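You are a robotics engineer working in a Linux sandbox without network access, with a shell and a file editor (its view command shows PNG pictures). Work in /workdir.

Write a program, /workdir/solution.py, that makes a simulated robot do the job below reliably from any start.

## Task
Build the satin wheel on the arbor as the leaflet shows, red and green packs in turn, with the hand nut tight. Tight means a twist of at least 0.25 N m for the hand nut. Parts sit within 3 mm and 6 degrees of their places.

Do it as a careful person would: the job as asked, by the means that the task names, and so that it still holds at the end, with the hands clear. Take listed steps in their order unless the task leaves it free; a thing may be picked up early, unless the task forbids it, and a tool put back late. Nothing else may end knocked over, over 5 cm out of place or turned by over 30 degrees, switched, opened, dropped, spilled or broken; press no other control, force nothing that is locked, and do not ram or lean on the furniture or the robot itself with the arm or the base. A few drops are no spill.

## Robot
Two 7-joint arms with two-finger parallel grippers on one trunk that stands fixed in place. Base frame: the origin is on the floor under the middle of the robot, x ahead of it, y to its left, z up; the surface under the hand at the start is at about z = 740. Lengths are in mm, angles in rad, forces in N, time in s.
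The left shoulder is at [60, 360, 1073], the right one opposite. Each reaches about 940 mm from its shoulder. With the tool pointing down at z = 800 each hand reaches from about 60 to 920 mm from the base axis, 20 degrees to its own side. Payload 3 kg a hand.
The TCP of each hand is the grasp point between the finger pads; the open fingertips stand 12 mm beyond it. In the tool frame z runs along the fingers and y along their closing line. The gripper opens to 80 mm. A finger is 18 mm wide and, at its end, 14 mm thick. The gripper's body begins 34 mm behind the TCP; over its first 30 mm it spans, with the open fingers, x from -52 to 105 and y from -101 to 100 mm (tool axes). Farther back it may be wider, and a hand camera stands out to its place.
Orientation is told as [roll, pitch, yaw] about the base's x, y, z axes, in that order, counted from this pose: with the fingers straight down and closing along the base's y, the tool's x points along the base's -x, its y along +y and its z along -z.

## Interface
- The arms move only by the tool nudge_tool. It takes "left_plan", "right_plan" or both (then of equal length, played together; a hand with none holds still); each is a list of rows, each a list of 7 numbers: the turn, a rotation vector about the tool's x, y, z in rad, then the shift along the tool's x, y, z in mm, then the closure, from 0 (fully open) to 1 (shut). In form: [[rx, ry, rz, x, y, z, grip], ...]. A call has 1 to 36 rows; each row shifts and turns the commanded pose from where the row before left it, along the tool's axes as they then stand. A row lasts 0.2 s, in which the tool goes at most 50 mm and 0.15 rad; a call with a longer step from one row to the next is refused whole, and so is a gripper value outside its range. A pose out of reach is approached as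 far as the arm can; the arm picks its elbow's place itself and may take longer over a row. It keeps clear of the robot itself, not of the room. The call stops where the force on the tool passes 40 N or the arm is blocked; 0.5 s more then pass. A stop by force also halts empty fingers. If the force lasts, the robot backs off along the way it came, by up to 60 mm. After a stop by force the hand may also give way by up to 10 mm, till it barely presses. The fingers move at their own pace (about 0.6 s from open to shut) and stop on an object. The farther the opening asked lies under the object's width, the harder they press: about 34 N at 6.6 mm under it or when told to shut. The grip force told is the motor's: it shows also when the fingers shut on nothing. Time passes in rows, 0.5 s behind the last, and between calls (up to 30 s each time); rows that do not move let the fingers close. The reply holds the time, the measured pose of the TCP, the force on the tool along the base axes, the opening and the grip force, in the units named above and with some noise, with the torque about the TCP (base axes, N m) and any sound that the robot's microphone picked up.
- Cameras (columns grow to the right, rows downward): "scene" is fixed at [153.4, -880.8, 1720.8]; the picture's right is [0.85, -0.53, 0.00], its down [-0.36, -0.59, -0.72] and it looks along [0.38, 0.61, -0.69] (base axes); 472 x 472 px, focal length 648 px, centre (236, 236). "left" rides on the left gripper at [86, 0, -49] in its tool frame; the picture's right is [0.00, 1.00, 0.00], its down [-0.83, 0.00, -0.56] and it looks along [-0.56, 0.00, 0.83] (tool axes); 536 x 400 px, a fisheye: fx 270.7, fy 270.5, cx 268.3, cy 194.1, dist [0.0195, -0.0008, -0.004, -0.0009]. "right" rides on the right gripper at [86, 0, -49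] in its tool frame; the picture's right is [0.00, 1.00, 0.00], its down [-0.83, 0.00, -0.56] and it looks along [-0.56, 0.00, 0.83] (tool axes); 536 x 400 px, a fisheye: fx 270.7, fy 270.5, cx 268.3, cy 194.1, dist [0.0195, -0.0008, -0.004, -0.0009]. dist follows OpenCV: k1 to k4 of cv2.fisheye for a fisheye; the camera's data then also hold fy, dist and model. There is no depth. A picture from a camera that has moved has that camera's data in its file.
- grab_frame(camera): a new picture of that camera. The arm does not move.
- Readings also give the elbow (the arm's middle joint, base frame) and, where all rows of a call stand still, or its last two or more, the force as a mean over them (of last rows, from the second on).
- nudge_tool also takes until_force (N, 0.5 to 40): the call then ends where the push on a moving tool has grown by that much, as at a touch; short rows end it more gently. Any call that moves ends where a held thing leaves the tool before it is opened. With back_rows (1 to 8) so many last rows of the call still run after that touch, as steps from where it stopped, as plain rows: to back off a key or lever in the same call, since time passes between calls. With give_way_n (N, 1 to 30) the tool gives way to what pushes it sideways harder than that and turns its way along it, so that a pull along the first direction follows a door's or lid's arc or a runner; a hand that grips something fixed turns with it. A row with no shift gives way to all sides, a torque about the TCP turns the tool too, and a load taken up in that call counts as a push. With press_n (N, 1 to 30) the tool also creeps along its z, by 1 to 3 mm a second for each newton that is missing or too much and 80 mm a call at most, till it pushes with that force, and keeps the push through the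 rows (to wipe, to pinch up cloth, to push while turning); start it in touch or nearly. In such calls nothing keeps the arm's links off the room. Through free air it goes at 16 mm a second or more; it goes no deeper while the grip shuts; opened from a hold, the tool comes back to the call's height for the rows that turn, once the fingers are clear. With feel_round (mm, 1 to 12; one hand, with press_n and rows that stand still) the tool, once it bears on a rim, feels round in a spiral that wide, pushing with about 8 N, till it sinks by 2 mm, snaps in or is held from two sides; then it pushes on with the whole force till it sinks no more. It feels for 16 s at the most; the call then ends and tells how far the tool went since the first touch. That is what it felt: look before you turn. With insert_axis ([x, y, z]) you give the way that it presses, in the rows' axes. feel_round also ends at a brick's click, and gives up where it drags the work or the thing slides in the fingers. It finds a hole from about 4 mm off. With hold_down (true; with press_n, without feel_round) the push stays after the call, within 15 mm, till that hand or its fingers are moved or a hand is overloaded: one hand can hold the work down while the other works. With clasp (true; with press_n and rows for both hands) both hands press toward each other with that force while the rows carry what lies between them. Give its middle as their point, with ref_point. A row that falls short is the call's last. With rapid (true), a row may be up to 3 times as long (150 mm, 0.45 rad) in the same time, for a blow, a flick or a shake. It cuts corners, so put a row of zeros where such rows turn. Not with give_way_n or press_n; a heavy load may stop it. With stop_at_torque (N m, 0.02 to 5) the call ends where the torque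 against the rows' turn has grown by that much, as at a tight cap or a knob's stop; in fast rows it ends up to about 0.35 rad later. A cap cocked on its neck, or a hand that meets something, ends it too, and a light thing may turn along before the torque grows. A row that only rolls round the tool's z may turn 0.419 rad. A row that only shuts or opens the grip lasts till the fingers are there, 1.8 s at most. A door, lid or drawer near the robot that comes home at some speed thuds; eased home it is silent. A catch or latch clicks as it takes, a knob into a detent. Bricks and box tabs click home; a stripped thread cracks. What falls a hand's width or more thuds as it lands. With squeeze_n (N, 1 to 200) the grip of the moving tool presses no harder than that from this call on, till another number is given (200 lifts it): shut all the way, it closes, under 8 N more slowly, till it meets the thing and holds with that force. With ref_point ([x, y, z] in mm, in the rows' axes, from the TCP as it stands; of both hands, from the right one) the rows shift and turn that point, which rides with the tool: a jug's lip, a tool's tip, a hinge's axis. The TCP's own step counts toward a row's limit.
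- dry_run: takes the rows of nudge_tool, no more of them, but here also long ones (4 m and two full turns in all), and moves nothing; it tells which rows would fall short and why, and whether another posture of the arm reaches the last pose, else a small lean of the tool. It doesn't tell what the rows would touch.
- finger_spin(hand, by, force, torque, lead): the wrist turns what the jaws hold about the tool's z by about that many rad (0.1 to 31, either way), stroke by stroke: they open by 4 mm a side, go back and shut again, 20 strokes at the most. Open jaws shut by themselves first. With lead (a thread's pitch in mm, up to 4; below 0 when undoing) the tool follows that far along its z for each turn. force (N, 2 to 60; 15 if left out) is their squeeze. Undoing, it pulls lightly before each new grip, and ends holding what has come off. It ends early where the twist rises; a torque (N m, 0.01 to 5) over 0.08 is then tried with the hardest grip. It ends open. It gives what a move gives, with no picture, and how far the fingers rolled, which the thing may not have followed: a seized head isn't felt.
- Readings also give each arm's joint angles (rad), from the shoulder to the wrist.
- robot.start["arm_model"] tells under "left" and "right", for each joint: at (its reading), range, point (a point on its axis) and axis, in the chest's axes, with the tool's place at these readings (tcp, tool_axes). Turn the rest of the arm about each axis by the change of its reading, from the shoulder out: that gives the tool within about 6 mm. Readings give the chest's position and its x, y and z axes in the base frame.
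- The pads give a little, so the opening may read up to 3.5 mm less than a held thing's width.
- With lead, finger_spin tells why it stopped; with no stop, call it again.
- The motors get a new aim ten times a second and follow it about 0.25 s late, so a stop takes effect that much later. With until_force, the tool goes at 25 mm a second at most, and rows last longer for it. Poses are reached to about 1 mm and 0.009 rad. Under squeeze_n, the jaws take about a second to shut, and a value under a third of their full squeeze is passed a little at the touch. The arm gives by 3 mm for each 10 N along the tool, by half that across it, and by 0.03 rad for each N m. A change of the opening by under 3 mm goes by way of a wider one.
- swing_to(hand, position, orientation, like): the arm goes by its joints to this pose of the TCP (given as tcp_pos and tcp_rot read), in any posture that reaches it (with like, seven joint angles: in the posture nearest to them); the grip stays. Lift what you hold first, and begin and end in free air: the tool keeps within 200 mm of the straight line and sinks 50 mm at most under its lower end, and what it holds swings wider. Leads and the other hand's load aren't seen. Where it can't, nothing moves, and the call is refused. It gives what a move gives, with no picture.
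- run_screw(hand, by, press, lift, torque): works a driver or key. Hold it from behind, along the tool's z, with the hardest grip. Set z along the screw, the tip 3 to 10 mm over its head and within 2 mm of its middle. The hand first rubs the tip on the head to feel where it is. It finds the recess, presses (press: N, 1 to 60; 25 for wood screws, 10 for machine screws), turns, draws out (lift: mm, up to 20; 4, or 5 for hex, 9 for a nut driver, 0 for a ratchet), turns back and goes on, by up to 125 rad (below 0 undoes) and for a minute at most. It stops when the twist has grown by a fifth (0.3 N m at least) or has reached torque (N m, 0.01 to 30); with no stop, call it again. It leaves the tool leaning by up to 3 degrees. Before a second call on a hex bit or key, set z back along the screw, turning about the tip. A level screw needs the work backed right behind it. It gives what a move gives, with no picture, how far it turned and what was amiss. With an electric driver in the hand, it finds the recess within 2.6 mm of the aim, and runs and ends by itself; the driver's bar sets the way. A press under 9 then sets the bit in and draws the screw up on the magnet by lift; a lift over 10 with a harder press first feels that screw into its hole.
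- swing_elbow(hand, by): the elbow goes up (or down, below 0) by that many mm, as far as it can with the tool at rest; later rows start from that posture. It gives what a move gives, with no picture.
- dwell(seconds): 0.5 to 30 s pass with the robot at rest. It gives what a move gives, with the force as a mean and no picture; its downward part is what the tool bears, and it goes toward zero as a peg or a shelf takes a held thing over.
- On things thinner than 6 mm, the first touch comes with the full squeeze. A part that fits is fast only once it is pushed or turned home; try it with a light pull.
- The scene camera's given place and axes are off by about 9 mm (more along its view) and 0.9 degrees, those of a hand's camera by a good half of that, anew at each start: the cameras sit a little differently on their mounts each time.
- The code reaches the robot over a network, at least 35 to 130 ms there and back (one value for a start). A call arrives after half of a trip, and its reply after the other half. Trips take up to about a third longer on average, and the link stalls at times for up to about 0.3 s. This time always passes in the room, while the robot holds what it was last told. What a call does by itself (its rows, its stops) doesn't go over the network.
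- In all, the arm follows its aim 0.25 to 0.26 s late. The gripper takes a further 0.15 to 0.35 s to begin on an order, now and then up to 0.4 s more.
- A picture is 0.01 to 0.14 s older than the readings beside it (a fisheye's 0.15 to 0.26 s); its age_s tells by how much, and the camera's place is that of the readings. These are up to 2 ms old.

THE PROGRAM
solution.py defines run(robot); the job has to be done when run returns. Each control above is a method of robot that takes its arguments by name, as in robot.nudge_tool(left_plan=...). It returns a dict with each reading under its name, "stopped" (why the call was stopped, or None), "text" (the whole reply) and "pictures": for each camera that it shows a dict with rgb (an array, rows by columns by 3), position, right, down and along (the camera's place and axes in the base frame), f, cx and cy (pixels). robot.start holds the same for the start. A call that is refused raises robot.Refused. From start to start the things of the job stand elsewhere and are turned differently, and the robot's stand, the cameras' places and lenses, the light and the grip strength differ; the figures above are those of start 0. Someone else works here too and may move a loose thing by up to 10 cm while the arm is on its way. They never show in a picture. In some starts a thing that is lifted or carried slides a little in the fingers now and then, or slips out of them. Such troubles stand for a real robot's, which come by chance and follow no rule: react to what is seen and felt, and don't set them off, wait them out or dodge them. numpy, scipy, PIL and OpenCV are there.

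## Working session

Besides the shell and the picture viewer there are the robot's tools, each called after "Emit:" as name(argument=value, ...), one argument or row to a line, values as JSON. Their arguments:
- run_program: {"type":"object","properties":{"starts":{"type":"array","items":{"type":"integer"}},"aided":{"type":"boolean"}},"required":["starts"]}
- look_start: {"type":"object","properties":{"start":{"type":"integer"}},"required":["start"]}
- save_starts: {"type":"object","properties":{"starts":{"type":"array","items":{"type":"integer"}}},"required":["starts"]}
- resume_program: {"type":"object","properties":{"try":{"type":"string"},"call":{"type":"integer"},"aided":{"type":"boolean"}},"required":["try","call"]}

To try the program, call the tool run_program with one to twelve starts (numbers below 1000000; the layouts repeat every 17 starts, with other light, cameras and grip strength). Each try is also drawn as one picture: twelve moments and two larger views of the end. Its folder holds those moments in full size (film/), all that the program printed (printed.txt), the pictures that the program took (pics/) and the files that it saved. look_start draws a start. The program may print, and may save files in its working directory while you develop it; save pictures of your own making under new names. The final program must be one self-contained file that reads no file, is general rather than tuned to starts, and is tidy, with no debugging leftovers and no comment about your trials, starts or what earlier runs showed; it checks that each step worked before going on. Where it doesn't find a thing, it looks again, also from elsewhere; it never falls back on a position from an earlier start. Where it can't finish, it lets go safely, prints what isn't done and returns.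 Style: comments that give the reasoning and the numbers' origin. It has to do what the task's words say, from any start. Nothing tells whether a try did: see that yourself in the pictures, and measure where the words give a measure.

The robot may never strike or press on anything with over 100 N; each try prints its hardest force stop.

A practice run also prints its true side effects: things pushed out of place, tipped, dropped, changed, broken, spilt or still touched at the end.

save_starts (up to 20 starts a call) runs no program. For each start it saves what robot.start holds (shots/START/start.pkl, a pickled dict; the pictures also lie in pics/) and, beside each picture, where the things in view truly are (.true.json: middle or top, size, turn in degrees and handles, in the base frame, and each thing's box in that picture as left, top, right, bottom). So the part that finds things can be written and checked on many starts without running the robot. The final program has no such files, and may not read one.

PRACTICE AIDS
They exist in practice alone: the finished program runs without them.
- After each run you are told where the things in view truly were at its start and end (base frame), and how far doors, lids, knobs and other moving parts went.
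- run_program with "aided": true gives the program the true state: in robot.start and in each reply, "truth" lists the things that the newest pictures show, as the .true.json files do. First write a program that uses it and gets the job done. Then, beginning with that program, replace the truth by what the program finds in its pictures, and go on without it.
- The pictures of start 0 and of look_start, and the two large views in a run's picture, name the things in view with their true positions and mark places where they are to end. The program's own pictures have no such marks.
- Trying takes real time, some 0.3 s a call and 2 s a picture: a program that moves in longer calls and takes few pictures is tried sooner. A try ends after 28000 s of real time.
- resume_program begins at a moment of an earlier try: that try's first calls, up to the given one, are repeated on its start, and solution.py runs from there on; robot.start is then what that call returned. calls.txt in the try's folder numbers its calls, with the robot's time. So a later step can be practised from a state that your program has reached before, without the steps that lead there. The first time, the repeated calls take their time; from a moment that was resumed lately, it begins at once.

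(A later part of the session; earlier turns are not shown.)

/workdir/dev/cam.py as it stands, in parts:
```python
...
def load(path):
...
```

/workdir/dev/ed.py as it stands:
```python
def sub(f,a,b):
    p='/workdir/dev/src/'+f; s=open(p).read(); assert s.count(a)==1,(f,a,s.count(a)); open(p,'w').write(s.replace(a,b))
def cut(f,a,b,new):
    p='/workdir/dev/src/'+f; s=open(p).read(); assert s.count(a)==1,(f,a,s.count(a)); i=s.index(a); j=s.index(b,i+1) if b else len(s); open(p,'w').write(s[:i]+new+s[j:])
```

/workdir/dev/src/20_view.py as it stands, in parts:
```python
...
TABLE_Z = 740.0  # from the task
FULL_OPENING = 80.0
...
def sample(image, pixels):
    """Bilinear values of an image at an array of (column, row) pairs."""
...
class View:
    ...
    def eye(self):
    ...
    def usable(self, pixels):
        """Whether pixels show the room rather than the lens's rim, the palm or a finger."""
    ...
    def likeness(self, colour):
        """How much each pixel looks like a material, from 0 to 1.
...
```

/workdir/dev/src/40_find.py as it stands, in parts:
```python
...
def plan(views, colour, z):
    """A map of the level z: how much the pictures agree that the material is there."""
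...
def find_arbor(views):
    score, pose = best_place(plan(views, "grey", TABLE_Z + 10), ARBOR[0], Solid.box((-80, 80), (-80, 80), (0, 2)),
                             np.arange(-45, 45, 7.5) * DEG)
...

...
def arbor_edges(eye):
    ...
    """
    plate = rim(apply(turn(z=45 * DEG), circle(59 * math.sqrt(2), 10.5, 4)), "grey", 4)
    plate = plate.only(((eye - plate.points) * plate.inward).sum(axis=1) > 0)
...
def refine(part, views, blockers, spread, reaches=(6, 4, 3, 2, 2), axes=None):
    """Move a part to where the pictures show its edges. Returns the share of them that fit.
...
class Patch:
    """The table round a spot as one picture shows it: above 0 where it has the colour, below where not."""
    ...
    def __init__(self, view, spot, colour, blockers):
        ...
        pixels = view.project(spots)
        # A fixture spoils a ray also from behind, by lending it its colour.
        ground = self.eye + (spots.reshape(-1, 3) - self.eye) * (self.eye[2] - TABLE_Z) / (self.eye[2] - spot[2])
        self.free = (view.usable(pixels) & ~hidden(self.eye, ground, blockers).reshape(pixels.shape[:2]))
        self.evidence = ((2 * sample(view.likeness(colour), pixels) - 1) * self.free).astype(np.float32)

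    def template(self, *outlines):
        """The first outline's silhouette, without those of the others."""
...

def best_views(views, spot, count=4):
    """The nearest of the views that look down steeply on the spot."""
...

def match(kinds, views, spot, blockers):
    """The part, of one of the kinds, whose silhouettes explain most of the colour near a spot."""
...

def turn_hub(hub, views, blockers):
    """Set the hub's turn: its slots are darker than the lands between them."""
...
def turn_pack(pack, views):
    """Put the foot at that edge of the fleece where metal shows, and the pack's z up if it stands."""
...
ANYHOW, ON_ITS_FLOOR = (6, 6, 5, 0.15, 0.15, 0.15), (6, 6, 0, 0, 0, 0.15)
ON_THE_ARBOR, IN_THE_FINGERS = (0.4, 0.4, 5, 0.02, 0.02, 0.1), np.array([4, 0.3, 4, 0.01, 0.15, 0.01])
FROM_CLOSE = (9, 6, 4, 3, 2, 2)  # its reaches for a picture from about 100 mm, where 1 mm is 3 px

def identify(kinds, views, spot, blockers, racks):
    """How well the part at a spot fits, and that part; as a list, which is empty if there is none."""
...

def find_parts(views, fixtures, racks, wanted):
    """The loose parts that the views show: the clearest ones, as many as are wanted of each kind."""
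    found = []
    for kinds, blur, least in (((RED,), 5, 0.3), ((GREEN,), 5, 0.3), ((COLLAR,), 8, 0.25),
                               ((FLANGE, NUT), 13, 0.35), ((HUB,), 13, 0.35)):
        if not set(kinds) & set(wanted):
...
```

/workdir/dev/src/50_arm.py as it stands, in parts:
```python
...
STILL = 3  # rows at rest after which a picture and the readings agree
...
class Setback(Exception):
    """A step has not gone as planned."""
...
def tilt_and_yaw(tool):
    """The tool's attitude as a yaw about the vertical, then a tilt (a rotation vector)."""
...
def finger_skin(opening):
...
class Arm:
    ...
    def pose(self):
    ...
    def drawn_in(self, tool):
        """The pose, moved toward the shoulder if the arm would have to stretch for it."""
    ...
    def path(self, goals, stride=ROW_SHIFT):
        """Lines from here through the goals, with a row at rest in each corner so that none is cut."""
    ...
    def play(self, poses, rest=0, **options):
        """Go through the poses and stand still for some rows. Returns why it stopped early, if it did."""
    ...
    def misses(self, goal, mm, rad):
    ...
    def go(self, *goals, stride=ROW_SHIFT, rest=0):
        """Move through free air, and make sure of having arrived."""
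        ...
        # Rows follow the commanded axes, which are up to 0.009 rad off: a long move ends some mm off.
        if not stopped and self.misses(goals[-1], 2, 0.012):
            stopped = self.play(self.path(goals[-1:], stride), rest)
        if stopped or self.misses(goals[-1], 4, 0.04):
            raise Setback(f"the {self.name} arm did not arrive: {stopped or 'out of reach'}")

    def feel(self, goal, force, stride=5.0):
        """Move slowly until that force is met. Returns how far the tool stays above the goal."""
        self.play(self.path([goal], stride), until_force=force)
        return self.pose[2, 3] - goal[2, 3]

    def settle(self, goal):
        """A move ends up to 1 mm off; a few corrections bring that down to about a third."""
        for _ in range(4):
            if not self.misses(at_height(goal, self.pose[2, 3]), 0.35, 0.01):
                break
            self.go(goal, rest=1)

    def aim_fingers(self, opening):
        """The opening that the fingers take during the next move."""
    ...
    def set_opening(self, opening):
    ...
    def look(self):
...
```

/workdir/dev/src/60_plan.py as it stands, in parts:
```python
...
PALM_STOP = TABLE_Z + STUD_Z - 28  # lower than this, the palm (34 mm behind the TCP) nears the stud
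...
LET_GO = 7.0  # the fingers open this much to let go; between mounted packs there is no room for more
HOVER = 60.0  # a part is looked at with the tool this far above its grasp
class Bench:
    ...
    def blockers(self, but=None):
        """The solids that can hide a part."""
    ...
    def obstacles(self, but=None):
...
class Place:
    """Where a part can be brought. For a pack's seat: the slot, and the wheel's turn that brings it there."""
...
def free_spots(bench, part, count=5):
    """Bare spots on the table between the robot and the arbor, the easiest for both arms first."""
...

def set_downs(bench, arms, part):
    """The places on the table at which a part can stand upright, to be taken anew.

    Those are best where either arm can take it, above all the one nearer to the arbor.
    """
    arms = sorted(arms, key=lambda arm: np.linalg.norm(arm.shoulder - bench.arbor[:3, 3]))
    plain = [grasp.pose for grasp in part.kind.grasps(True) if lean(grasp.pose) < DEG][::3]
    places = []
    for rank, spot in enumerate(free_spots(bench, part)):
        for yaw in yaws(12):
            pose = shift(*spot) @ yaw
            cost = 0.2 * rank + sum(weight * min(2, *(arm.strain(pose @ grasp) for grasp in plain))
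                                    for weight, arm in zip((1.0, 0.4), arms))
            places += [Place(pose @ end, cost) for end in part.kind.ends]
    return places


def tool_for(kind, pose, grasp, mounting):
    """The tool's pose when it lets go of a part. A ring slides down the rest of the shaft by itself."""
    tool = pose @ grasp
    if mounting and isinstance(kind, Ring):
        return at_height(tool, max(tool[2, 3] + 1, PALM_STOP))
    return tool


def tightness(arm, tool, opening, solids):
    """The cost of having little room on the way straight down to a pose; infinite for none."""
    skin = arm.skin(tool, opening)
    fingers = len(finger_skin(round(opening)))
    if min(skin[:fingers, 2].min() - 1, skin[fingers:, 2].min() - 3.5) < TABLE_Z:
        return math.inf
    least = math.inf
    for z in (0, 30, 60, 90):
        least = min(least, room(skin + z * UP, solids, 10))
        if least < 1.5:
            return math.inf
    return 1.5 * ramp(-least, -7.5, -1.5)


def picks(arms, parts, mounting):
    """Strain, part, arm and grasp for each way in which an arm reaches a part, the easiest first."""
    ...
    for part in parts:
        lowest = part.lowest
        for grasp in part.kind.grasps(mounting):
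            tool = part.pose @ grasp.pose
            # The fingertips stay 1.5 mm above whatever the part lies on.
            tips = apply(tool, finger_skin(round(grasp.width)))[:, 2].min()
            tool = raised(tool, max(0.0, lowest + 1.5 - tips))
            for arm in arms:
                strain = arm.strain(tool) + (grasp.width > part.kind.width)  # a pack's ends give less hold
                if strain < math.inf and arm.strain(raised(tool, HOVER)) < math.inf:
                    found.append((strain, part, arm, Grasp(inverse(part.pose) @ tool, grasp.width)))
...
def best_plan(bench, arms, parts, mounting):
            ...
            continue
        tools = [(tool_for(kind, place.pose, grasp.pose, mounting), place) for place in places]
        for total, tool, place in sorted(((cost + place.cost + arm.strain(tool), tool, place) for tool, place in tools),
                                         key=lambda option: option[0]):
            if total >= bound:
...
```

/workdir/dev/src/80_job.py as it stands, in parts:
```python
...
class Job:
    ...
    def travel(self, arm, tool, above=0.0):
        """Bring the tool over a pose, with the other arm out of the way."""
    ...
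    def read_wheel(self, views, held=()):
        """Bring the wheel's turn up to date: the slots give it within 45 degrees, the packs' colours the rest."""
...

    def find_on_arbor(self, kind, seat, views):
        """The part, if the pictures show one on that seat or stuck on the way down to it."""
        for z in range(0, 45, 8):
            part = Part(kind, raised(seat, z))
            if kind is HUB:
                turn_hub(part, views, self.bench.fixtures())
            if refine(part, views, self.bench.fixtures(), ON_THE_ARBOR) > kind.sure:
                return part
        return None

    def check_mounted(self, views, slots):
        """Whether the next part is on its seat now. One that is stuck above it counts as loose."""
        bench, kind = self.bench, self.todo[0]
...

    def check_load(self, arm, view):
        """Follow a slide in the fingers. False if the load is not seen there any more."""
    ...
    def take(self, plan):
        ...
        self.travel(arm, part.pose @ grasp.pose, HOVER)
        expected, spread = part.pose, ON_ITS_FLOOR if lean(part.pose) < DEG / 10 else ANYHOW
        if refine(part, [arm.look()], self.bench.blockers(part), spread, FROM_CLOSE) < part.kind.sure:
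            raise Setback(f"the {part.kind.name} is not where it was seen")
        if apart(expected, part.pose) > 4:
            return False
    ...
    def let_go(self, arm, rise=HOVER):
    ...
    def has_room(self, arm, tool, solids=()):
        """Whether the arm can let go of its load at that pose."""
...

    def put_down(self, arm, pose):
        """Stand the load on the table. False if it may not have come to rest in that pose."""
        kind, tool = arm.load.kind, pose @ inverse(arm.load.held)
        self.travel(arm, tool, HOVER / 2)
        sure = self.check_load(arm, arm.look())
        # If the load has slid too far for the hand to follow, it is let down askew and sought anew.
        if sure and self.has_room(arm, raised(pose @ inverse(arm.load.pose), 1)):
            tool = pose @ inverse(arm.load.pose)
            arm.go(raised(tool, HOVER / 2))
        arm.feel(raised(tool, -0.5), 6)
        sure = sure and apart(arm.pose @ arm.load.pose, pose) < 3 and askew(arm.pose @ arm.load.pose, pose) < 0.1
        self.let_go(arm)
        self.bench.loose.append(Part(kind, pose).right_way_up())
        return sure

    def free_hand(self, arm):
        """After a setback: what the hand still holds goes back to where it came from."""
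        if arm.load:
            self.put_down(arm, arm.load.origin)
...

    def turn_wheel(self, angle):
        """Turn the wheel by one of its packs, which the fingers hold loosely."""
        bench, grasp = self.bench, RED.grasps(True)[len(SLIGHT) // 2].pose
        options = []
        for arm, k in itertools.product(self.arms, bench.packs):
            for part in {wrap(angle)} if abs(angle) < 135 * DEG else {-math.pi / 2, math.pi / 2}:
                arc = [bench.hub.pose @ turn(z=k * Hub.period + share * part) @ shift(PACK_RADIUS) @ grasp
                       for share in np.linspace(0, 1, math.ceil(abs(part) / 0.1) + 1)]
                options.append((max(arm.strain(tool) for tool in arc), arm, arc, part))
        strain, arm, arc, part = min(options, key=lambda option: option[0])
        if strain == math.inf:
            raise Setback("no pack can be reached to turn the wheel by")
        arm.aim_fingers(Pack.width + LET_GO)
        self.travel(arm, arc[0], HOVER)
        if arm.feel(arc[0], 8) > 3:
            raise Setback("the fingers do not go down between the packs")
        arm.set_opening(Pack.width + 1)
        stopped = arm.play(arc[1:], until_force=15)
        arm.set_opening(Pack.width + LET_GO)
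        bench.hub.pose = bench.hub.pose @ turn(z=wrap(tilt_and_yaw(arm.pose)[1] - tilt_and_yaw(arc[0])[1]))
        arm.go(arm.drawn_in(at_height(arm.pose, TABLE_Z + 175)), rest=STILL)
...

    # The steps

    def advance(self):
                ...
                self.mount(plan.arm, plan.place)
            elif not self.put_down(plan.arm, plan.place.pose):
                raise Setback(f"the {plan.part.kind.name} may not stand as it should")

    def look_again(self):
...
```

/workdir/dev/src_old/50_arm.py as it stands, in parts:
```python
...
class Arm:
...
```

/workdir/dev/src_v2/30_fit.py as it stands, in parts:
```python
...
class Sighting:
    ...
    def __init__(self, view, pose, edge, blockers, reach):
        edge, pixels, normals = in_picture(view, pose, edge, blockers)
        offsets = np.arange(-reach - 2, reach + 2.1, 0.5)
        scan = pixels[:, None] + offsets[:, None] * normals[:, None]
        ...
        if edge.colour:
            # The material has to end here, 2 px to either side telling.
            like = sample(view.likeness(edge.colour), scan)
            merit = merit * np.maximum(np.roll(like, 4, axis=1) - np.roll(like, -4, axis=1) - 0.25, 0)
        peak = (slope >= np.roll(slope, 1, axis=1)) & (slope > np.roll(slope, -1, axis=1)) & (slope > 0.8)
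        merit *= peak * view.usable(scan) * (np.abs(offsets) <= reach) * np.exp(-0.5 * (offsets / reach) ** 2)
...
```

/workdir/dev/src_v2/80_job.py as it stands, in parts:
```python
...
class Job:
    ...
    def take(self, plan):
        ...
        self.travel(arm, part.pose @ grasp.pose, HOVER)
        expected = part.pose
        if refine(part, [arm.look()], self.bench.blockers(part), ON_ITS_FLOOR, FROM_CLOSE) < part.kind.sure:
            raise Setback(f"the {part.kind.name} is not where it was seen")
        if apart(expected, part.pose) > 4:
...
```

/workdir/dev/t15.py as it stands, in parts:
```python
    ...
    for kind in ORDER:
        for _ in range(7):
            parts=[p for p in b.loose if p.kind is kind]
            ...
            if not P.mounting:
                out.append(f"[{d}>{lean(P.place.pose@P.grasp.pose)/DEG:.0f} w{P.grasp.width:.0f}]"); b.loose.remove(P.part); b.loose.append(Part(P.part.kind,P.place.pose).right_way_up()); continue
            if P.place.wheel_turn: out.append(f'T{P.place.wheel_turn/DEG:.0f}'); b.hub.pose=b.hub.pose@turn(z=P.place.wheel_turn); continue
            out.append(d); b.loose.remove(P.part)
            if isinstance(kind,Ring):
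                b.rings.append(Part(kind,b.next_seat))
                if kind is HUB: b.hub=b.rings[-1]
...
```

```bash
cd /workdir; cat > dev/src/35_parts.py <<'E'
# ----------------------------------------------------------------------------
# The things of the job. Sizes were measured in close views; z = 0 is the underside.
# ----------------------------------------------------------------------------

PLATE_Z, SHOULDER_Z, SHAFT_Z, STUD_Z = 10.5, 45.0, 115.0, 135.0
BOLTS = [Solid.cylinder(6, 0, 15).at(shift(x, y)) for x in (-46, 46) for y in (-46, 46)]
ARBOR = [Solid.box((-60, 60), (-60, 60), (0, PLATE_Z)), Solid.cylinder(26, 0, 20), Solid.cylinder(20, 0, SHOULDER_Z),
         Solid.cylinder(10, 0, SHAFT_Z), Solid.cylinder(6, 0, STUD_Z)] + BOLTS
RACK_FLOOR, RACK = 8.0, Solid.box((-92, 92), (-40, 40), (0, 17))
# The leaflet, from the middle of its foot line: a card 420 x 300 that leans back by 28 degrees.
LEAFLET = [Solid.box((0, 6), (-210, 210), (0, 301)).at(turn(y=28 * DEG)),
           Solid.box((110, 195), (-210, 210), (0, 200)), Solid.box((20, 195), (-210, 210), (0, 35))]
CHAMFER = 0.6  # at both ends of a bore


def yaws(count, period=2 * math.pi):
    return [turn(z=period * k / count) for k in range(count)]


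def both_ends(height):
    """The two ways to stand for a part that is alike at the top and the bottom."""
    return [np.eye(4), shift(z=height) @ turn(x=math.pi)]


def grounded(kind, attitude, floor=0.0):
    """The pose of a part that rests over the origin in that attitude."""
    middle = attitude[:3, 2] * kind.height / 2
    return shift(-middle[0], -middle[1], floor - apply(attitude, kind.hull)[:, 2].min()) @ attitude


def tipped(angle):
    """The attitude of a part that is tipped about the y axis, with its own x axis along that one."""
    return turn(y=angle) @ turn(z=math.pi / 2)


class Grasp:
    """A pose of the tool in a part's frame, and the part's width between the pads."""

    def __init__(self, pose, width):
        self.pose, self.width = pose, width

    @staticmethod
    def fan(point, yaw, pitches, width):
        """Grasps that pitch about one closing line, on which the pads bear 6 mm beyond the TCP."""
        return [Grasp(shift(*point) @ yaw @ turn(y=pitch * DEG) @ shift(z=6) @ FINGERS_DOWN, width)
                for pitch in pitches]


# Pitches in degrees: to mount a part, to move it, and to turn it over.
SLIGHT, STEEP, ALL_ROUND = range(-24, 25, 12), range(-60, 61, 12), range(-180, 180, 6)


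class Ring:
    """A round part with a bore.

    period: the turn after which it looks the same (0: any turn). sure: the share of its edges
    that has to fit for it to count as seen. stages: the attitudes, a quarter turn apart and
    the upright one first, in which it can be put down. outline: the corners of what has its
    colour; blanks: the outlines on its faces that have not.
    """

    period, sure, stages = 0.0, 0.5, 1

    def __init__(self, name, colour, radius, height, bore, grip_z):
        self.name, self.colour, self.height, self.bore, self.grip_z = name, colour, height, bore, grip_z
        self.width, self.solids = 2 * radius, [Solid.cylinder(radius, 0, height)]
        self.hull = self.outline = self.solids[0].corners()
        self.blanks, self.ends = [circle(bore, height, 12)], both_ends(height)

    def rests(self):
        """The ways it can lie, as poses over a spot on the table: flat there or on a rack, or on its edge."""
        return [np.eye(4), shift(z=RACK_FLOOR)] + [yaw @ grounded(self, tipped(90 * DEG)) for yaw in yaws(12, math.pi)]

    @functools.lru_cache(None)
    def grasps(self, mounting):
        return [grasp for yaw in yaws(24)
                for grasp in Grasp.fan((0, 0, self.grip_z), yaw, SLIGHT if mounting else STEEP, self.width)]

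    def edges(self, eye):
        edges = [silhouette(self.outline, eye, self.colour, 2)]
        if eye[2] > self.height + 10:
            front = rim(self.outline[self.outline[:, 2] == self.height], None, 2.5)
            lower, upper = (rim(circle(self.bore, z), None, 1.5, hole=True) for z in (CHAMFER, self.height - CHAMFER))
            through = lower.points + (eye - lower.points) * self.height / eye[2]
            edges += [upper, front.only(((eye - front.points) * front.inward).sum(axis=1) < -20),
                      lower.only(np.hypot(through[:, 0], through[:, 1]) < self.bore - 1)]
        return edges


class Nut(Ring):
    """Six lobes, 48 mm over the tips and 42 over the flats, on a steel boss."""

    period, stages = 60 * DEG, 3
    BOSS = Solid.cylinder(15, 0, 10)

    def __init__(self):
        super().__init__("hand nut", "black", 24, 26, 6.5, 16)
        a = np.arange(72) * 5 * DEG
        lobes = (22.3 + 1.7 * np.cos(6 * a))[:, None] * np.c_[np.cos(a), np.sin(a)]
        self.width, self.outline = 42, np.vstack([np.c_[lobes, np.full(72, z)] for z in (10, self.height)])
        self.solids, self.ends = [self.BOSS, Solid.cylinder(24, 10, self.height)], [np.eye(4)]
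        self.blanks.append(circle(15, 0, 24))
        self.hull = np.vstack([self.outline, self.blanks[1]])

    def rests(self):
        """On either face, on two lobes, or on two lobes and the rim of the boss."""
        return ([yaw @ grounded(self, tipped(angle * DEG), floor)
                 for angle in (0, 180) for floor in (0, RACK_FLOOR) for yaw in yaws(4, self.period)]
                + [yaw @ grounded(self, tipped(angle * DEG)) for angle in (59, 90) for yaw in yaws(24)])

    @functools.lru_cache(None)
    def grasps(self, mounting):
        """To be screwed on, it is held across the flats and along the tool's axis; else also by the tips."""
        return [grasp for k, yaw in enumerate(yaws(12)) if not (mounting and k % 2)
                for grasp in Grasp.fan((0, 0, self.grip_z), yaw, [0] if mounting else ALL_ROUND, (42, 48)[k % 2])]

    def edges(self, eye):
        edges = super().edges(eye)
        if eye[2] < 0:
            edges = [edges[0].only(~Solid.cylinder(17, 0, 10).hides(eye, edges[0].points)),
                     rim(circle(15, CHAMFER), None, 2)]
        return edges


class Hub(Ring):
    """Its polished side mirrors the table, so only its top has a colour of its own."""

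    period, sure = 45 * DEG, 0.75
    CHAMBER = 20.8  # from the axis to the middle of a slot's wide part

    def __init__(self):
        super().__init__("hub", "grey", 29, 40, 10.4, 31)
        self.outline = circle(29, self.height)
        slot = [(28.9, -2.3), (24.3, -2.3), (24.3, -4.5), (17.3, -4.5)]
        slot = np.c_[slot + [(x, -y) for x, y in slot[::-1]], np.full(8, self.height)]
        self.top = np.vstack([apply(yaw, np.vstack([slot, self.outline[1:6]])) for yaw in yaws(8)])

    def rests(self):
        return super().rests()[:2]

    def edges(self, eye):
        side = silhouette(self.hull, eye, None, 2.5)
        return [rim(self.top, None, 1.5), side.only(side.points[:, 2] < self.height - 1)]


class Pack:
    """Fleece sheets in a clamp with a T-shaped foot; x runs from the foot to the fleece's end."""

    period, sure, stages, length, width, height = 2 * math.pi, 0.6, 2, 60.0, 16.0, 39.0
    FLEECE = Solid.box((-10.3, 30), (-7.8, 7.8), (0, 39))
    CLAMP = Solid.box((-17, -10.3), (-5.9, 5.9), (0, 39))
    HEAD = Solid.box((-30, -24), (-4, 4), (3.2, 35.8))  # without its tapered ends
    solids, blanks, ends = [FLEECE, CLAMP, HEAD], [], both_ends(height)

    def __init__(self, colour):
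        self.name, self.colour = colour + " pack", colour
        self.hull = np.vstack([solid.corners() for solid in self.solids])
        # The sheets' edges are rounded.
        self.outline = np.vstack([Solid(self.FLEECE.pose, half).corners()
                                  for half in self.FLEECE.half - 0.6 * (1 - np.eye(3))])

    def rests(self):
        """Upright or on its side, on the table or a rack; or with one end or one edge up on something.

        The fleece is a square slab, so these leave open at which of its edges the foot is.
        """
        ways = [shift(z=z) @ turn(*np.multiply(attitude, DEG)) @ inverse(self.FLEECE.pose) for z, attitude in (
            (19.5, (0, 0)), (27.5, (0, 0)), (27, (0, 17)), (27, (0, -17)),
            (8, (90, 0)), (21, (90, 0)), (16, (65, 0)), (16, (115, 0)))]
        return [yaw @ way for way in ways for yaw in yaws(12, math.pi)]

    @functools.lru_cache(None)
    def grasps(self, mounting):
        """High on the fleece's sides, so that the fingers stay out of the narrow gaps near the hub.

        To be mounted, the foot has to face the camera. Held by its ends instead, a pack that
        lies on its side can be stood up by pitching the tool.
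        """
        if mounting:
            return Grasp.fan((7, 0, 30), np.eye(4), SLIGHT, self.width)
        return ([grasp for yaw in yaws(2) for grasp in Grasp.fan((7, 0, 30), yaw, STEEP, self.width)]
                + [grasp for yaw in yaws(4)[1::2] for z in (8, 31)
                   for grasp in Grasp.fan((0, 0, z), yaw, ALL_ROUND, self.length)])

    def edges(self, eye):
        # Seen from the foot's side, too little of the fleece shows beside the clamp to tell its colour.
        fleece = silhouette(self.outline, eye, self.colour, 2)
        edges = [fleece.only(~hidden(eye, fleece.points, [Solid(self.CLAMP.pose, (3, 8, 19)), self.HEAD]))]
        near = np.linalg.norm(eye) < 200  # only then are the foot's edges some pixels apart
        for order, spacing in (([1, 3, 7, 5], 0.7), ([0, 4, 6, 2], 0.7), ([0, 1, 5, 4], 2), ([2, 6, 7, 3], 2)):
            face = self.CLAMP.corners()[order]  # the clamp's top, bottom and sides
            outward = unit(face.mean(axis=0) - self.CLAMP.middle)
            if (eye - face[0]) @ outward > 15:
                points, along = along_corners(face, spacing)
                border = Edge(points, along, np.cross(along, outward))
                seam = border.only(border.inward[:, 0] < -0.5)
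                edges.append(Edge(seam.points, seam.along, -seam.inward, self.colour))
                edges += [border] if near else []
        if near:
            head = silhouette(self.HEAD.corners(), eye, None, 1.2)
            edges.append(head.only((head.points[:, 2] < 35) & ~hidden(eye, head.points, self.solids[:2])))
        return edges


FLANGE = Ring("flange", "black", 29, 10, 10.4, 7.5)
COLLAR = Ring("brass collar", "brass", 16, 12, 10.6, 7.5)
HUB, NUT, RED, GREEN = Hub(), Nut(), Pack("red"), Pack("green")


class Part:
    def __init__(self, kind, pose):
        self.kind, self.pose = kind, pose

    @property
    def middle(self):
        return apply(self.pose, UP * self.kind.height / 2)

    @property
    def solids(self):
        return placed(self.kind.solids, self.pose)

    @property
    def skin(self):
        return np.vstack([solid.skin(8) for solid in self.solids])

    @property
    def lowest(self):
        return apply(self.pose, self.kind.hull)[:, 2].min()

    @property
    def tip(self):
        """The angle by which it is off upright."""
        return math.acos(np.clip(self.pose[2, 2], -1, 1))

    def right_way_up(self):
        """Tell the pose with its z axis up, if the part is alike at both ends."""
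        self.pose = max((self.pose @ end for end in self.kind.ends), key=lambda pose: pose[2, 2])
        return self


def placed(solids, pose):
    return [solid.at(pose) for solid in solids]


E
python3 - <<'E'
exec(open('/workdir/dev/ed.py').read())
sub('30_fit.py','np.arange(-reach - 2, reach + 2.1, 0.5)','np.arange(-reach - 4, reach + 2.1, 0.5)')
sub('30_fit.py','''            # The material has to end here, 2 px to either side telling.
            like = sample(view.likeness(edge.colour), scan)
            merit = merit * np.maximum(np.roll(like, 4, axis=1) - np.roll(like, -4, axis=1) - 0.25, 0)
''','''            # The material has to end here: gone 2 px outside, and there 2 px inside, or 4 px
            # where a bright background bleeds into a shadow.
            like = sample(view.likeness(edge.colour), scan)
            inside = np.maximum(np.roll(like, 4, axis=1), 0.7 * np.roll(like, 8, axis=1))
            merit = merit * np.maximum(inside - np.roll(like, -4, axis=1) - 0.25, 0)
''')
sub('40_find.py','circle(59 * math.sqrt(2), 10.5, 4)','circle(59 * math.sqrt(2), PLATE_Z, 4)')
sub('40_find.py','plan(views, "grey", TABLE_Z + 10), ARBOR[0], Solid.box((-80, 80), (-80, 80), (0, 2)),','plan(views, "grey", TABLE_Z + PLATE_Z), ARBOR[0], Solid.box((-80, 80), (-80, 80), (0, 2)),')
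sub('40_find.py','''        # A fixture spoils a ray also from behind, by lending it its colour.
        ground = self.eye + (spots.reshape(-1, 3) - self.eye) * (self.eye[2] - TABLE_Z) / (self.eye[2] - spot[2])
        self.free = (view.usable(pixels) & ~hidden(self.eye, ground, blockers).reshape(pixels.shape[:2]))
        self.evidence = ((2 * sample(view.likeness(colour), pixels) - 1) * self.free).astype(np.float32)
''','''        # A fixture spoils a ray also from behind, by lending it its colour; the low plate lends only grey.
        floor = TABLE_Z + (0 if colour == "grey" else PLATE_Z + 1)
        ground = self.eye + (spots.reshape(-1, 3) - self.eye) * (self.eye[2] - floor) / (self.eye[2] - spot[2])
        free = view.usable(pixels) & ~hidden(self.eye, ground, blockers).reshape(pixels.shape[:2])
        self.evidence = ((2 * sample(view.likeness(colour), pixels) - 1) * free).astype(np.float32)
''')
cut('40_find.py','    def template(','def best_views','''    def response(self, part):
        """How much colour the part's silhouette covers, for each slide of it over the patch."""
        image, outline = np.zeros((2 * self.SIZE + 1,) * 2, np.float32), apply(part.pose, part.kind.outline)
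        blanks = [apply(part.pose, blank) for blank in part.kind.blanks]
        facing = [blank for blank in blanks if (blank.mean(axis=0) - part.middle) @ (self.eye - part.middle) > 0]
        for corners in [outline] + facing:
            flat = self.eye + (corners - self.eye) * (self.spot[2] - self.eye[2]) / (corners[:, 2:] - self.eye[2])
            cells = ((flat - self.spot)[:, 1::-1] / self.STEP + self.SIZE) * 16
            cv2.fillConvexPoly(image, cv2.convexHull(cells.round().astype(np.int32)), int(corners is outline), shift=4)
        return cv2.matchTemplate(self.evidence, image, cv2.TM_CCORR)


''')
cut('40_find.py','def match(','def turn_hub','''def guesses(kinds, views, spot, blockers):
    """Parts whose silhouettes explain the colour near a spot: the best first, one for each way to lie."""
    patches = [Patch(view, spot + UP * kinds[0].outline[:, 2].mean(), kinds[0].colour, blockers) for view in views]
    scored, best = [], {}
    for part in (Part(kind, shift(*spot) @ rest) for kind in kinds for rest in kind.rests()):
        response = sum(patch.response(part) for patch in patches)
        cell = np.array(np.unravel_index(response.argmax(), response.shape))
        scored.append((response.max(), Part(part.kind, shift(*(cell - Patch.SLIDE) * Patch.STEP) @ part.pose)))
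    for score, part in sorted(scored, key=lambda item: -item[0]):
        if score > 0:
            best.setdefault((part.kind, *part.pose[2].round(2)[2:]), part)
    return list(best.values())


''')
cut('40_find.py','def identify(','def find_parts','''def pin_down(part, views, blockers, racks):
    """Turn a guess into a pose. Returns the share of the edges that fit, and the part."""
    if part.kind is HUB:
        turn_hub(part, views, blockers)
    if isinstance(part.kind, Pack):
        refine(part, views, blockers, ANYHOW, (6, 4, 3))
        turn_pack(part, views)
    share = refine(part, views, blockers, ANYHOW)
    if part.right_way_up().tip < 8 * DEG:
        # Level, it most likely stands on the table or a rack; knowing that sharpens the rest.
        racked = any(RACK.at(rack).distance(np.r_[part.middle[:2], TABLE_Z + 1]) < 0 for rack in racks)
        level = Part(part.kind, shift(*part.middle[:2], TABLE_Z + racked * RACK_FLOOR) @ turn(z=heading(part.pose)))
        level_share = refine(level, views, blockers, ON_ITS_FLOOR)
        if level_share > share - 0.1:
            return level_share, level
    return share, part


def identify(kinds, views, spot, blockers, racks):
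    """Fits of the best guesses at a spot, until one is beyond doubt."""
    views, fits = best_views(views, spot + 20 * UP), []
    for part in guesses(kinds, views, spot, blockers)[:3] if views else []:
        fits.append(pin_down(part, views, blockers, racks))
        if fits[-1][0] > 0.9:
            break
    return fits


''')
sub('40_find.py','((FLANGE, NUT), 13, 0.35)','((FLANGE, NUT), 13, 0.22)')
sub('40_find.py','((COLLAR,), 8, 0.25)','((COLLAR,), 8, 0.2)')

sub('50_arm.py','self.misses(goals[-1], 2, 0.012)','self.misses(goals[-1], 3.5, 0.02)')
sub('50_arm.py','self.misses(goals[-1], 4, 0.04)','self.misses(goals[-1], 6, 0.05)')
cut('50_arm.py','    def feel(','    def aim_fingers','''    def feel(self, goal, force, stride=5.0):
        """Move slowly until that force is met. Returns how far above the goal that stopped the tool."""
        stopped = self.play(self.path([goal], stride), until_force=force)
        return self.pose[2, 3] - goal[2, 3] if stopped else 0.0

    def settle(self, goal):
        """A move ends a millimetre or two off; a few corrections mostly halve that."""
        for _ in range(3):
            if np.linalg.norm(goal[:2, 3] - self.pose[:2, 3]) > 0.6:
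                self.go(goal, rest=1)

''')

cut('60_plan.py','def set_downs(','def tightness(','''def set_downs(bench, arms, part):
    """The places on the table at which a part can be put down, to be taken anew.

    Those are best where it stands upright and either arm can take it, above all the one nearer
    to the arbor. One grasp turns a part by a quarter at most, and only where the hand has room
    to lean; so a part that has fallen over may have to go through several stages.
    """
    kind, solids = part.kind, bench.obstacles(part)
    arms = sorted(arms, key=lambda arm: np.linalg.norm(arm.shoulder - bench.arbor[:3, 3]))
    places = []
    for stage in range(min(kind.stages, 1 + round(part.tip / (90 * DEG)))):
        stand = grounded(kind, tipped(stage * 90 * DEG))
        onward = [stand @ grasp.pose for grasp in kind.grasps(True) if lean(grasp.pose) < DEG][::3]
        if stage:
            onward = [shift(z=16) @ turn(y=48 * DEG) @ FINGERS_DOWN]
        for rank, spot in enumerate(free_spots(bench, part)):
            for yaw in yaws(12):
                tools = [shift(*spot) @ yaw @ tool for tool in onward]
                cost = 7 * stage + 0.2 * rank + sum(weight * min(2 + 2 * stage, *map(arm.strain, tools))
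                                                    for weight, arm in zip((1.0, 0.4), arms))
                cost += min(3, tightness(arms[0], tools[0], FULL_OPENING, solids)) if stage else 0
                places += [Place(shift(*spot) @ yaw @ stand @ end, cost) for end in kind.ends]
    return places


def tool_for(kind, pose, grasp, mounting):
    """The tool's pose when it lets go of a part.

    A ring slides down the rest of the shaft by itself. On the table, a part rocks into place from
    10 degrees off, so a hand that would have to lean far is spared that much.
    """
    tool = pose @ grasp
    if mounting and isinstance(kind, Ring):
        return at_height(tool, max(tool[2, 3] + 1, PALM_STOP))
    if not mounting and -math.cos(30 * DEG) < tool[2, 2] < 0:
        foot = shift(*Part(kind, pose).middle[:2], TABLE_Z)
        ease = foot @ turn(*-10 * DEG * unit(tilt_and_yaw(tool)[0])) @ inverse(foot)
        return raised(ease @ tool, Part(kind, pose).lowest - Part(kind, ease @ pose).lowest)
    return tool


''')
sub('60_plan.py','''        lowest = part.lowest
        for grasp in part.kind.grasps(mounting):
            tool = part.pose @ grasp.pose
            # The fingertips stay 1.5 mm above whatever the part lies on.
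            tips = apply(tool, finger_skin(round(grasp.width)))[:, 2].min()
            tool = raised(tool, max(0.0, lowest + 1.5 - tips))
''','''        for grasp in part.kind.grasps(mounting):
            tool = part.pose @ grasp.pose
            if tool[2, 2] > -0.4:
                continue
            # The fingertips stay 1.5 mm above whatever the part lies on.
            tips = apply(tool, finger_skin(round(grasp.width)))[:, 2].min()
            tool = raised(tool, max(0.0, part.lowest + 1.5 - tips))
''')
sub('60_plan.py','''        tools = [(tool_for(kind, place.pose, grasp.pose, mounting), place) for place in places]
''','''        tools = [(tool_for(kind, place.pose, grasp.pose, mounting), place) for place in places
                 if cost + place.cost < bound and (place.pose @ grasp.pose)[2, 2] < -0.3]
''')
open('dev/src/60_plan.py','a').write('''def best_turn(bench, arms, angle):
    """The arm and its tool's arc that turn the wheel by one of the packs; by half the angle, if all is too much."""
    grasps = [grasp.pose for grasp in RED.grasps(False) if grasp.width == Pack.width and lean(grasp.pose) < 0.5]
    options = []
    for arm, k, grasp, share in itertools.product(arms, bench.packs, grasps, (1, 0.5, 0.25)):
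        arc = [bench.slot(k + step / Hub.period) @ grasp
               for step in np.linspace(0, share * angle, math.ceil(abs(share * angle) / 0.1) + 1)]
        options.append((max(map(arm.strain, arc[::3] + arc[-1:])) + 1 / share, arm, k, arc))
    for strain, arm, k, arc in sorted(options, key=lambda option: option[0]):
        clear = all(tightness(arm, tool, Pack.width + LET_GO, solids) < math.inf for tool, solids in (
            (arc[0], bench.obstacles()), (arc[-1], placed(LEAFLET, bench.leaflet) if bench.leaflet is not None else [])))
        if strain < math.inf and clear and arm.strain(raised(arc[0], HOVER)) < math.inf:
            return arm, arc
    return None, None


''')
cut('80_job.py','    def turn_wheel(','    # The steps','''    def turn_wheel(self, angle):
        """Turn the wheel by one of its packs, which the fingers hold loosely."""
        bench = self.bench
        arm, arc = best_turn(bench, self.arms, angle)
        if arm is None:
            raise Setback("no pack can be reached to turn the wheel by")
        arm.aim_fingers(Pack.width + LET_GO)
        self.travel(arm, arc[0], HOVER)
        if arm.feel(arc[0], 8) > 3:
            raise Setback("the fingers do not go down between the packs")
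        arm.set_opening(Pack.width + 1)
        stopped = arm.play(arc[1:], until_force=15)
        arm.set_opening(Pack.width + LET_GO)
        bench.hub.pose = bench.hub.pose @ turn(z=heading(arm.pose @ inverse(arc[0])))
        arm.go(arm.drawn_in(at_height(arm.pose, TABLE_Z + 175)), rest=STILL)
        self.read_wheel([arm.look()])
        if stopped:
            raise Setback("the wheel does not turn freely")

''')
cut('80_job.py','    def put_down(','    def free_hand','''    def put_down(self, arm, pose):
        """Set the load on the table in that pose. Returns the part, which may have settled otherwise."""
        kind = arm.load.kind
        tool = tool_for(kind, pose, inverse(arm.load.held), False)
        self.travel(arm, tool, HOVER / 2)
        # If the load has slid too far for the hand to follow, it is let down askew.
        if self.check_load(arm, arm.look()):
            better = tool_for(kind, pose, inverse(arm.load.pose), False)
            tool = better if self.has_room(arm, raised(better, 1)) else tool
        if arm.misses(raised(tool, HOVER / 2), 4, 0.03):
            arm.go(raised(tool, HOVER / 2))
        if not arm.feel(raised(tool, 4), 6):
            arm.feel(raised(tool, -1.5), 4, stride=1.5)
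        self.let_go(arm)
        self.bench.loose.append(Part(kind, pose).right_way_up())
        return self.bench.loose[-1]

''')
sub('80_job.py','''            elif not self.put_down(plan.arm, plan.place.pose):
                raise Setback(f"the {plan.part.kind.name} may not stand as it should")
''','''            else:
                self.look_at(self.put_down(plan.arm, plan.place.pose), plan.arm)
''')
sub('80_job.py','''        expected, spread = part.pose, ON_ITS_FLOOR if lean(part.pose) < DEG / 10 else ANYHOW
        if refine(part, [arm.look()], self.bench.blockers(part), spread, FROM_CLOSE) < part.kind.sure:
            raise Setback(f"the {part.kind.name} is not where it was seen")
''','''        expected = part.pose
        self.look_at(part, arm)
''')
sub('80_job.py','''    def check_load(self''','''    def look_at(self, part, arm):
        """Make sure of a loose part, and sharpen its pose, from where the arm is."""
        spread = ON_ITS_FLOOR if part.tip < DEG / 10 else ANYHOW
        if refine(part, [arm.look()], self.bench.blockers(part), spread, FROM_CLOSE) < part.kind.sure:
            raise Setback(f"the {part.kind.name} is not where it should be")

    def check_load(self''')
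cut('80_job.py','    def find_on_arbor(','    def check_mounted','''    def find_on_arbor(self, kind, seat, views):
        """The part, if the pictures show one on that seat or stuck on the way down to it."""
        fixtures = self.bench.fixtures()
        for z, yaw in itertools.product(range(0, 45, 8), yaws(4 if kind is NUT else 1, NUT.period)):
            part = Part(kind, raised(seat, z) @ yaw)
            if kind is HUB:
                turn_hub(part, views, fixtures)
            if refine(part, views, fixtures, ON_THE_ARBOR) > kind.sure:
                return part
        return None

''')
E
tail -30 dev/src/60_plan.py | head -18; python3 - <<'E'
s=open('/workdir/dev/t15.py').read()
s=s.replace("if P.place.wheel_turn: out.append(f'T{P.place.wheel_turn/DEG:.0f}'); b.hub.pose=b.hub.pose@turn(z=P.place.wheel_turn); continue","""if P.place.wheel_turn:
                a,arc=best_turn(b,arms,P.place.wheel_turn)
                if a is None: out.append('NOTURN'); break
                an=heading(arc[-1]@inverse(arc[0])); out.append(f'T{P.place.wheel_turn/DEG:.0f}/{an/DEG:.0f}'); b.hub.pose=b.hub.pose@turn(z=an); continue""").replace("range(7)","range(12)").replace("{lean(P.place.pose@P.grasp.pose)/DEG:.0f} w","{lean(tool_for(P.part.kind,P.place.pose,P.grasp.pose,False))/DEG:.0f} t{Part(P.part.kind,P.place.pose).right_way_up().tip/DEG:.0f} w")
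open('/workdir/dev/t15.py','w').write(s)
E
python3 dev/t15.py 0 1 2 3 4 5 6 7 8 > /tmp/a.txt 2>&1 & python3 dev/t15.py 9 10 11 12 13 14 15 16 > /tmp/b.txt 2>&1; wait; cat /tmp/a.txt /tmp/b.txt | cut -c1-330
```

```text
        if cost >= bound:
            continue
        tools = [(tool_for(kind, place.pose, grasp.pose, mounting), place) for place in places
                 if cost + place.cost < bound and (place.pose @ grasp.pose)[2, 2] < -0.3]
        for total, tool, place in sorted(((cost + place.cost + arm.strain(tool), tool, place) for tool, place in tools),
                                         key=lambda option: option[0]):
            if total >= bound:
                break
            if (arm.strain(raised(tool, HOVER)) < math.inf
                    and tightness(arm, tool, grasp.width + LET_GO, solids + place.solids) < math.inf):
                best, bound = Plan(part, arm, grasp, opening, place, mounting), total
    return best


def best_turn(bench, arms, angle):
    """The arm and its tool's arc that turn the wheel by one of the packs; by half the angle, if all is too much."""
    grasps = [grasp.pose for grasp in RED.grasps(False) if grasp.width == Pack.width and lean(grasp.pose) < 0.5]
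    options = []
0 2s flL0 huR0 H [reL12>12 t0 w60] reR0 reR0 reL0 reL24 grR0 grR0 grR12 [grR0>0 t0 w16] grL0 flL0 brL0 haR0
1 6s flL0 huL0 H [reL0>0 t0 w60] reL0 reL8 reL12 [reL24>24 t0 w16] T90/90 reL0 grR0 grL0 T90/90 grR0 [grR24>24 t0 w16] T90/90 grR0 flR12 brL12 haL0
2 2s flR0 huL0 H reL0 H [haR6>6 t0 w42] reL0 reR0 T-180/-180 reL24 grR0 grR0 grR12 [grR24>24 t0 w60] grL0 flL0 brR0 haR0
3 4s flL0 huL0 H [grR0>0 t0 w60] reL0 reL0 reL0 [reL0>0 t0 w16] reR0 grR0 grR0 grR0 [grR0>0 t0 w16] grL0 flL0 brR12 haR0
4 4s flL0 huL0 H [flL0>0 t0 w58] H [haL0>0 t0 w42] reL0 reL0 reR0 T-90/-90 reL12 grL0 grR0 grR0 grR12 flL0 brL0 haL0
5 2s flR0 huL0 reL0 reL0 reR0 reL0 grR0 grL0 grR0 grR0 flL0 brL0 haR0
6 3s flL0 huR0 H [haL0>0 t0 w48] reL0 reR0 reL0 reL24 grR0 grR0 grR12 grL12 flR0 brR0 haR0
7 2s flL0 huL0 reL0 reR0 reL24 [reL0>0 t0 w16] reL0 grR0 grL0 grR12 grL12 flR0 brL0 haR0
8 4s flR0 huL0 H [flR0>0 t0 w58] H [haL0>0 t0 w42] reR0 reL0 reL0 [reL2>12 t0 w16] reR12 grR0 grR0 grR12 [grR0>0 t0 w16] grL12 flL0 brR0 haR0
9 4s flL0 huL0 reR0 reL0 reL0 [reL0>0 t0 w16] reR0 grL0 grR0 grR24 [grL24>24 t0 w16] grL0 flR0 brR12 haR0
10 3s flL0 huL0 reL0 reL0 reL12 [reL0>0 t0 w16] reR0 grL0 grR0 grR0 grR0 flR0 brR0 haR0
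11 5s flL0 huL0 H [reL0>0 t0 w60] H [grR6>6 t0 w60] H [brR0>0 t0 w32] reR0 reR0 reL0 reL0 grR0 grR0 grR0 [grR0>0 t0 w16] grL0 flR0 brR0 haR0
12 6s flL0 huL0 H [flR0>0 t0 w58] H [haR0>0 t0 w42] reL0 reL0 [reL0>0 t0 w16] reR0 [reR24>56 t0 w60] reR0 grR0 grR0 grL15 grL12 flL0 brR0 haR0
13 6s flL0 huL0 H reL0 H reL0 H reL0 H T-90/-90 H [reL0>0 t0 w60] H reL0 grR0 T90/90 grR0 [grR30>20 t0 w60] grL0 FAIL green pack[826.  -4. 760.] flL0 brL0 haL0
14 5s flL0 huL0 H [haR24>24 t0 w42] reL0 reR0 reL0 T90/90 reL0 grR0 grL0 grR0 grL24 flR0 brL12 haL0
15 5s flL0 huL0 H [flR0>0 t0 w58] reL0 reL0 reL12 [reL0>0 t0 w16] reR0 grR0 [grR0>0 t0 w16] grL0 [grR18>18 t0 w60] grL0 [grL24>56 t0 w60] grL0 flL0 brL0 haR0
16 3s flL0 huL0 H [brL0>0 t0 w32] H [haR6>6 t0 w42] reL0 reL0 reR0 reL0 grR0 grR0 grR0 grL24 flL0 brL0 haL0
```

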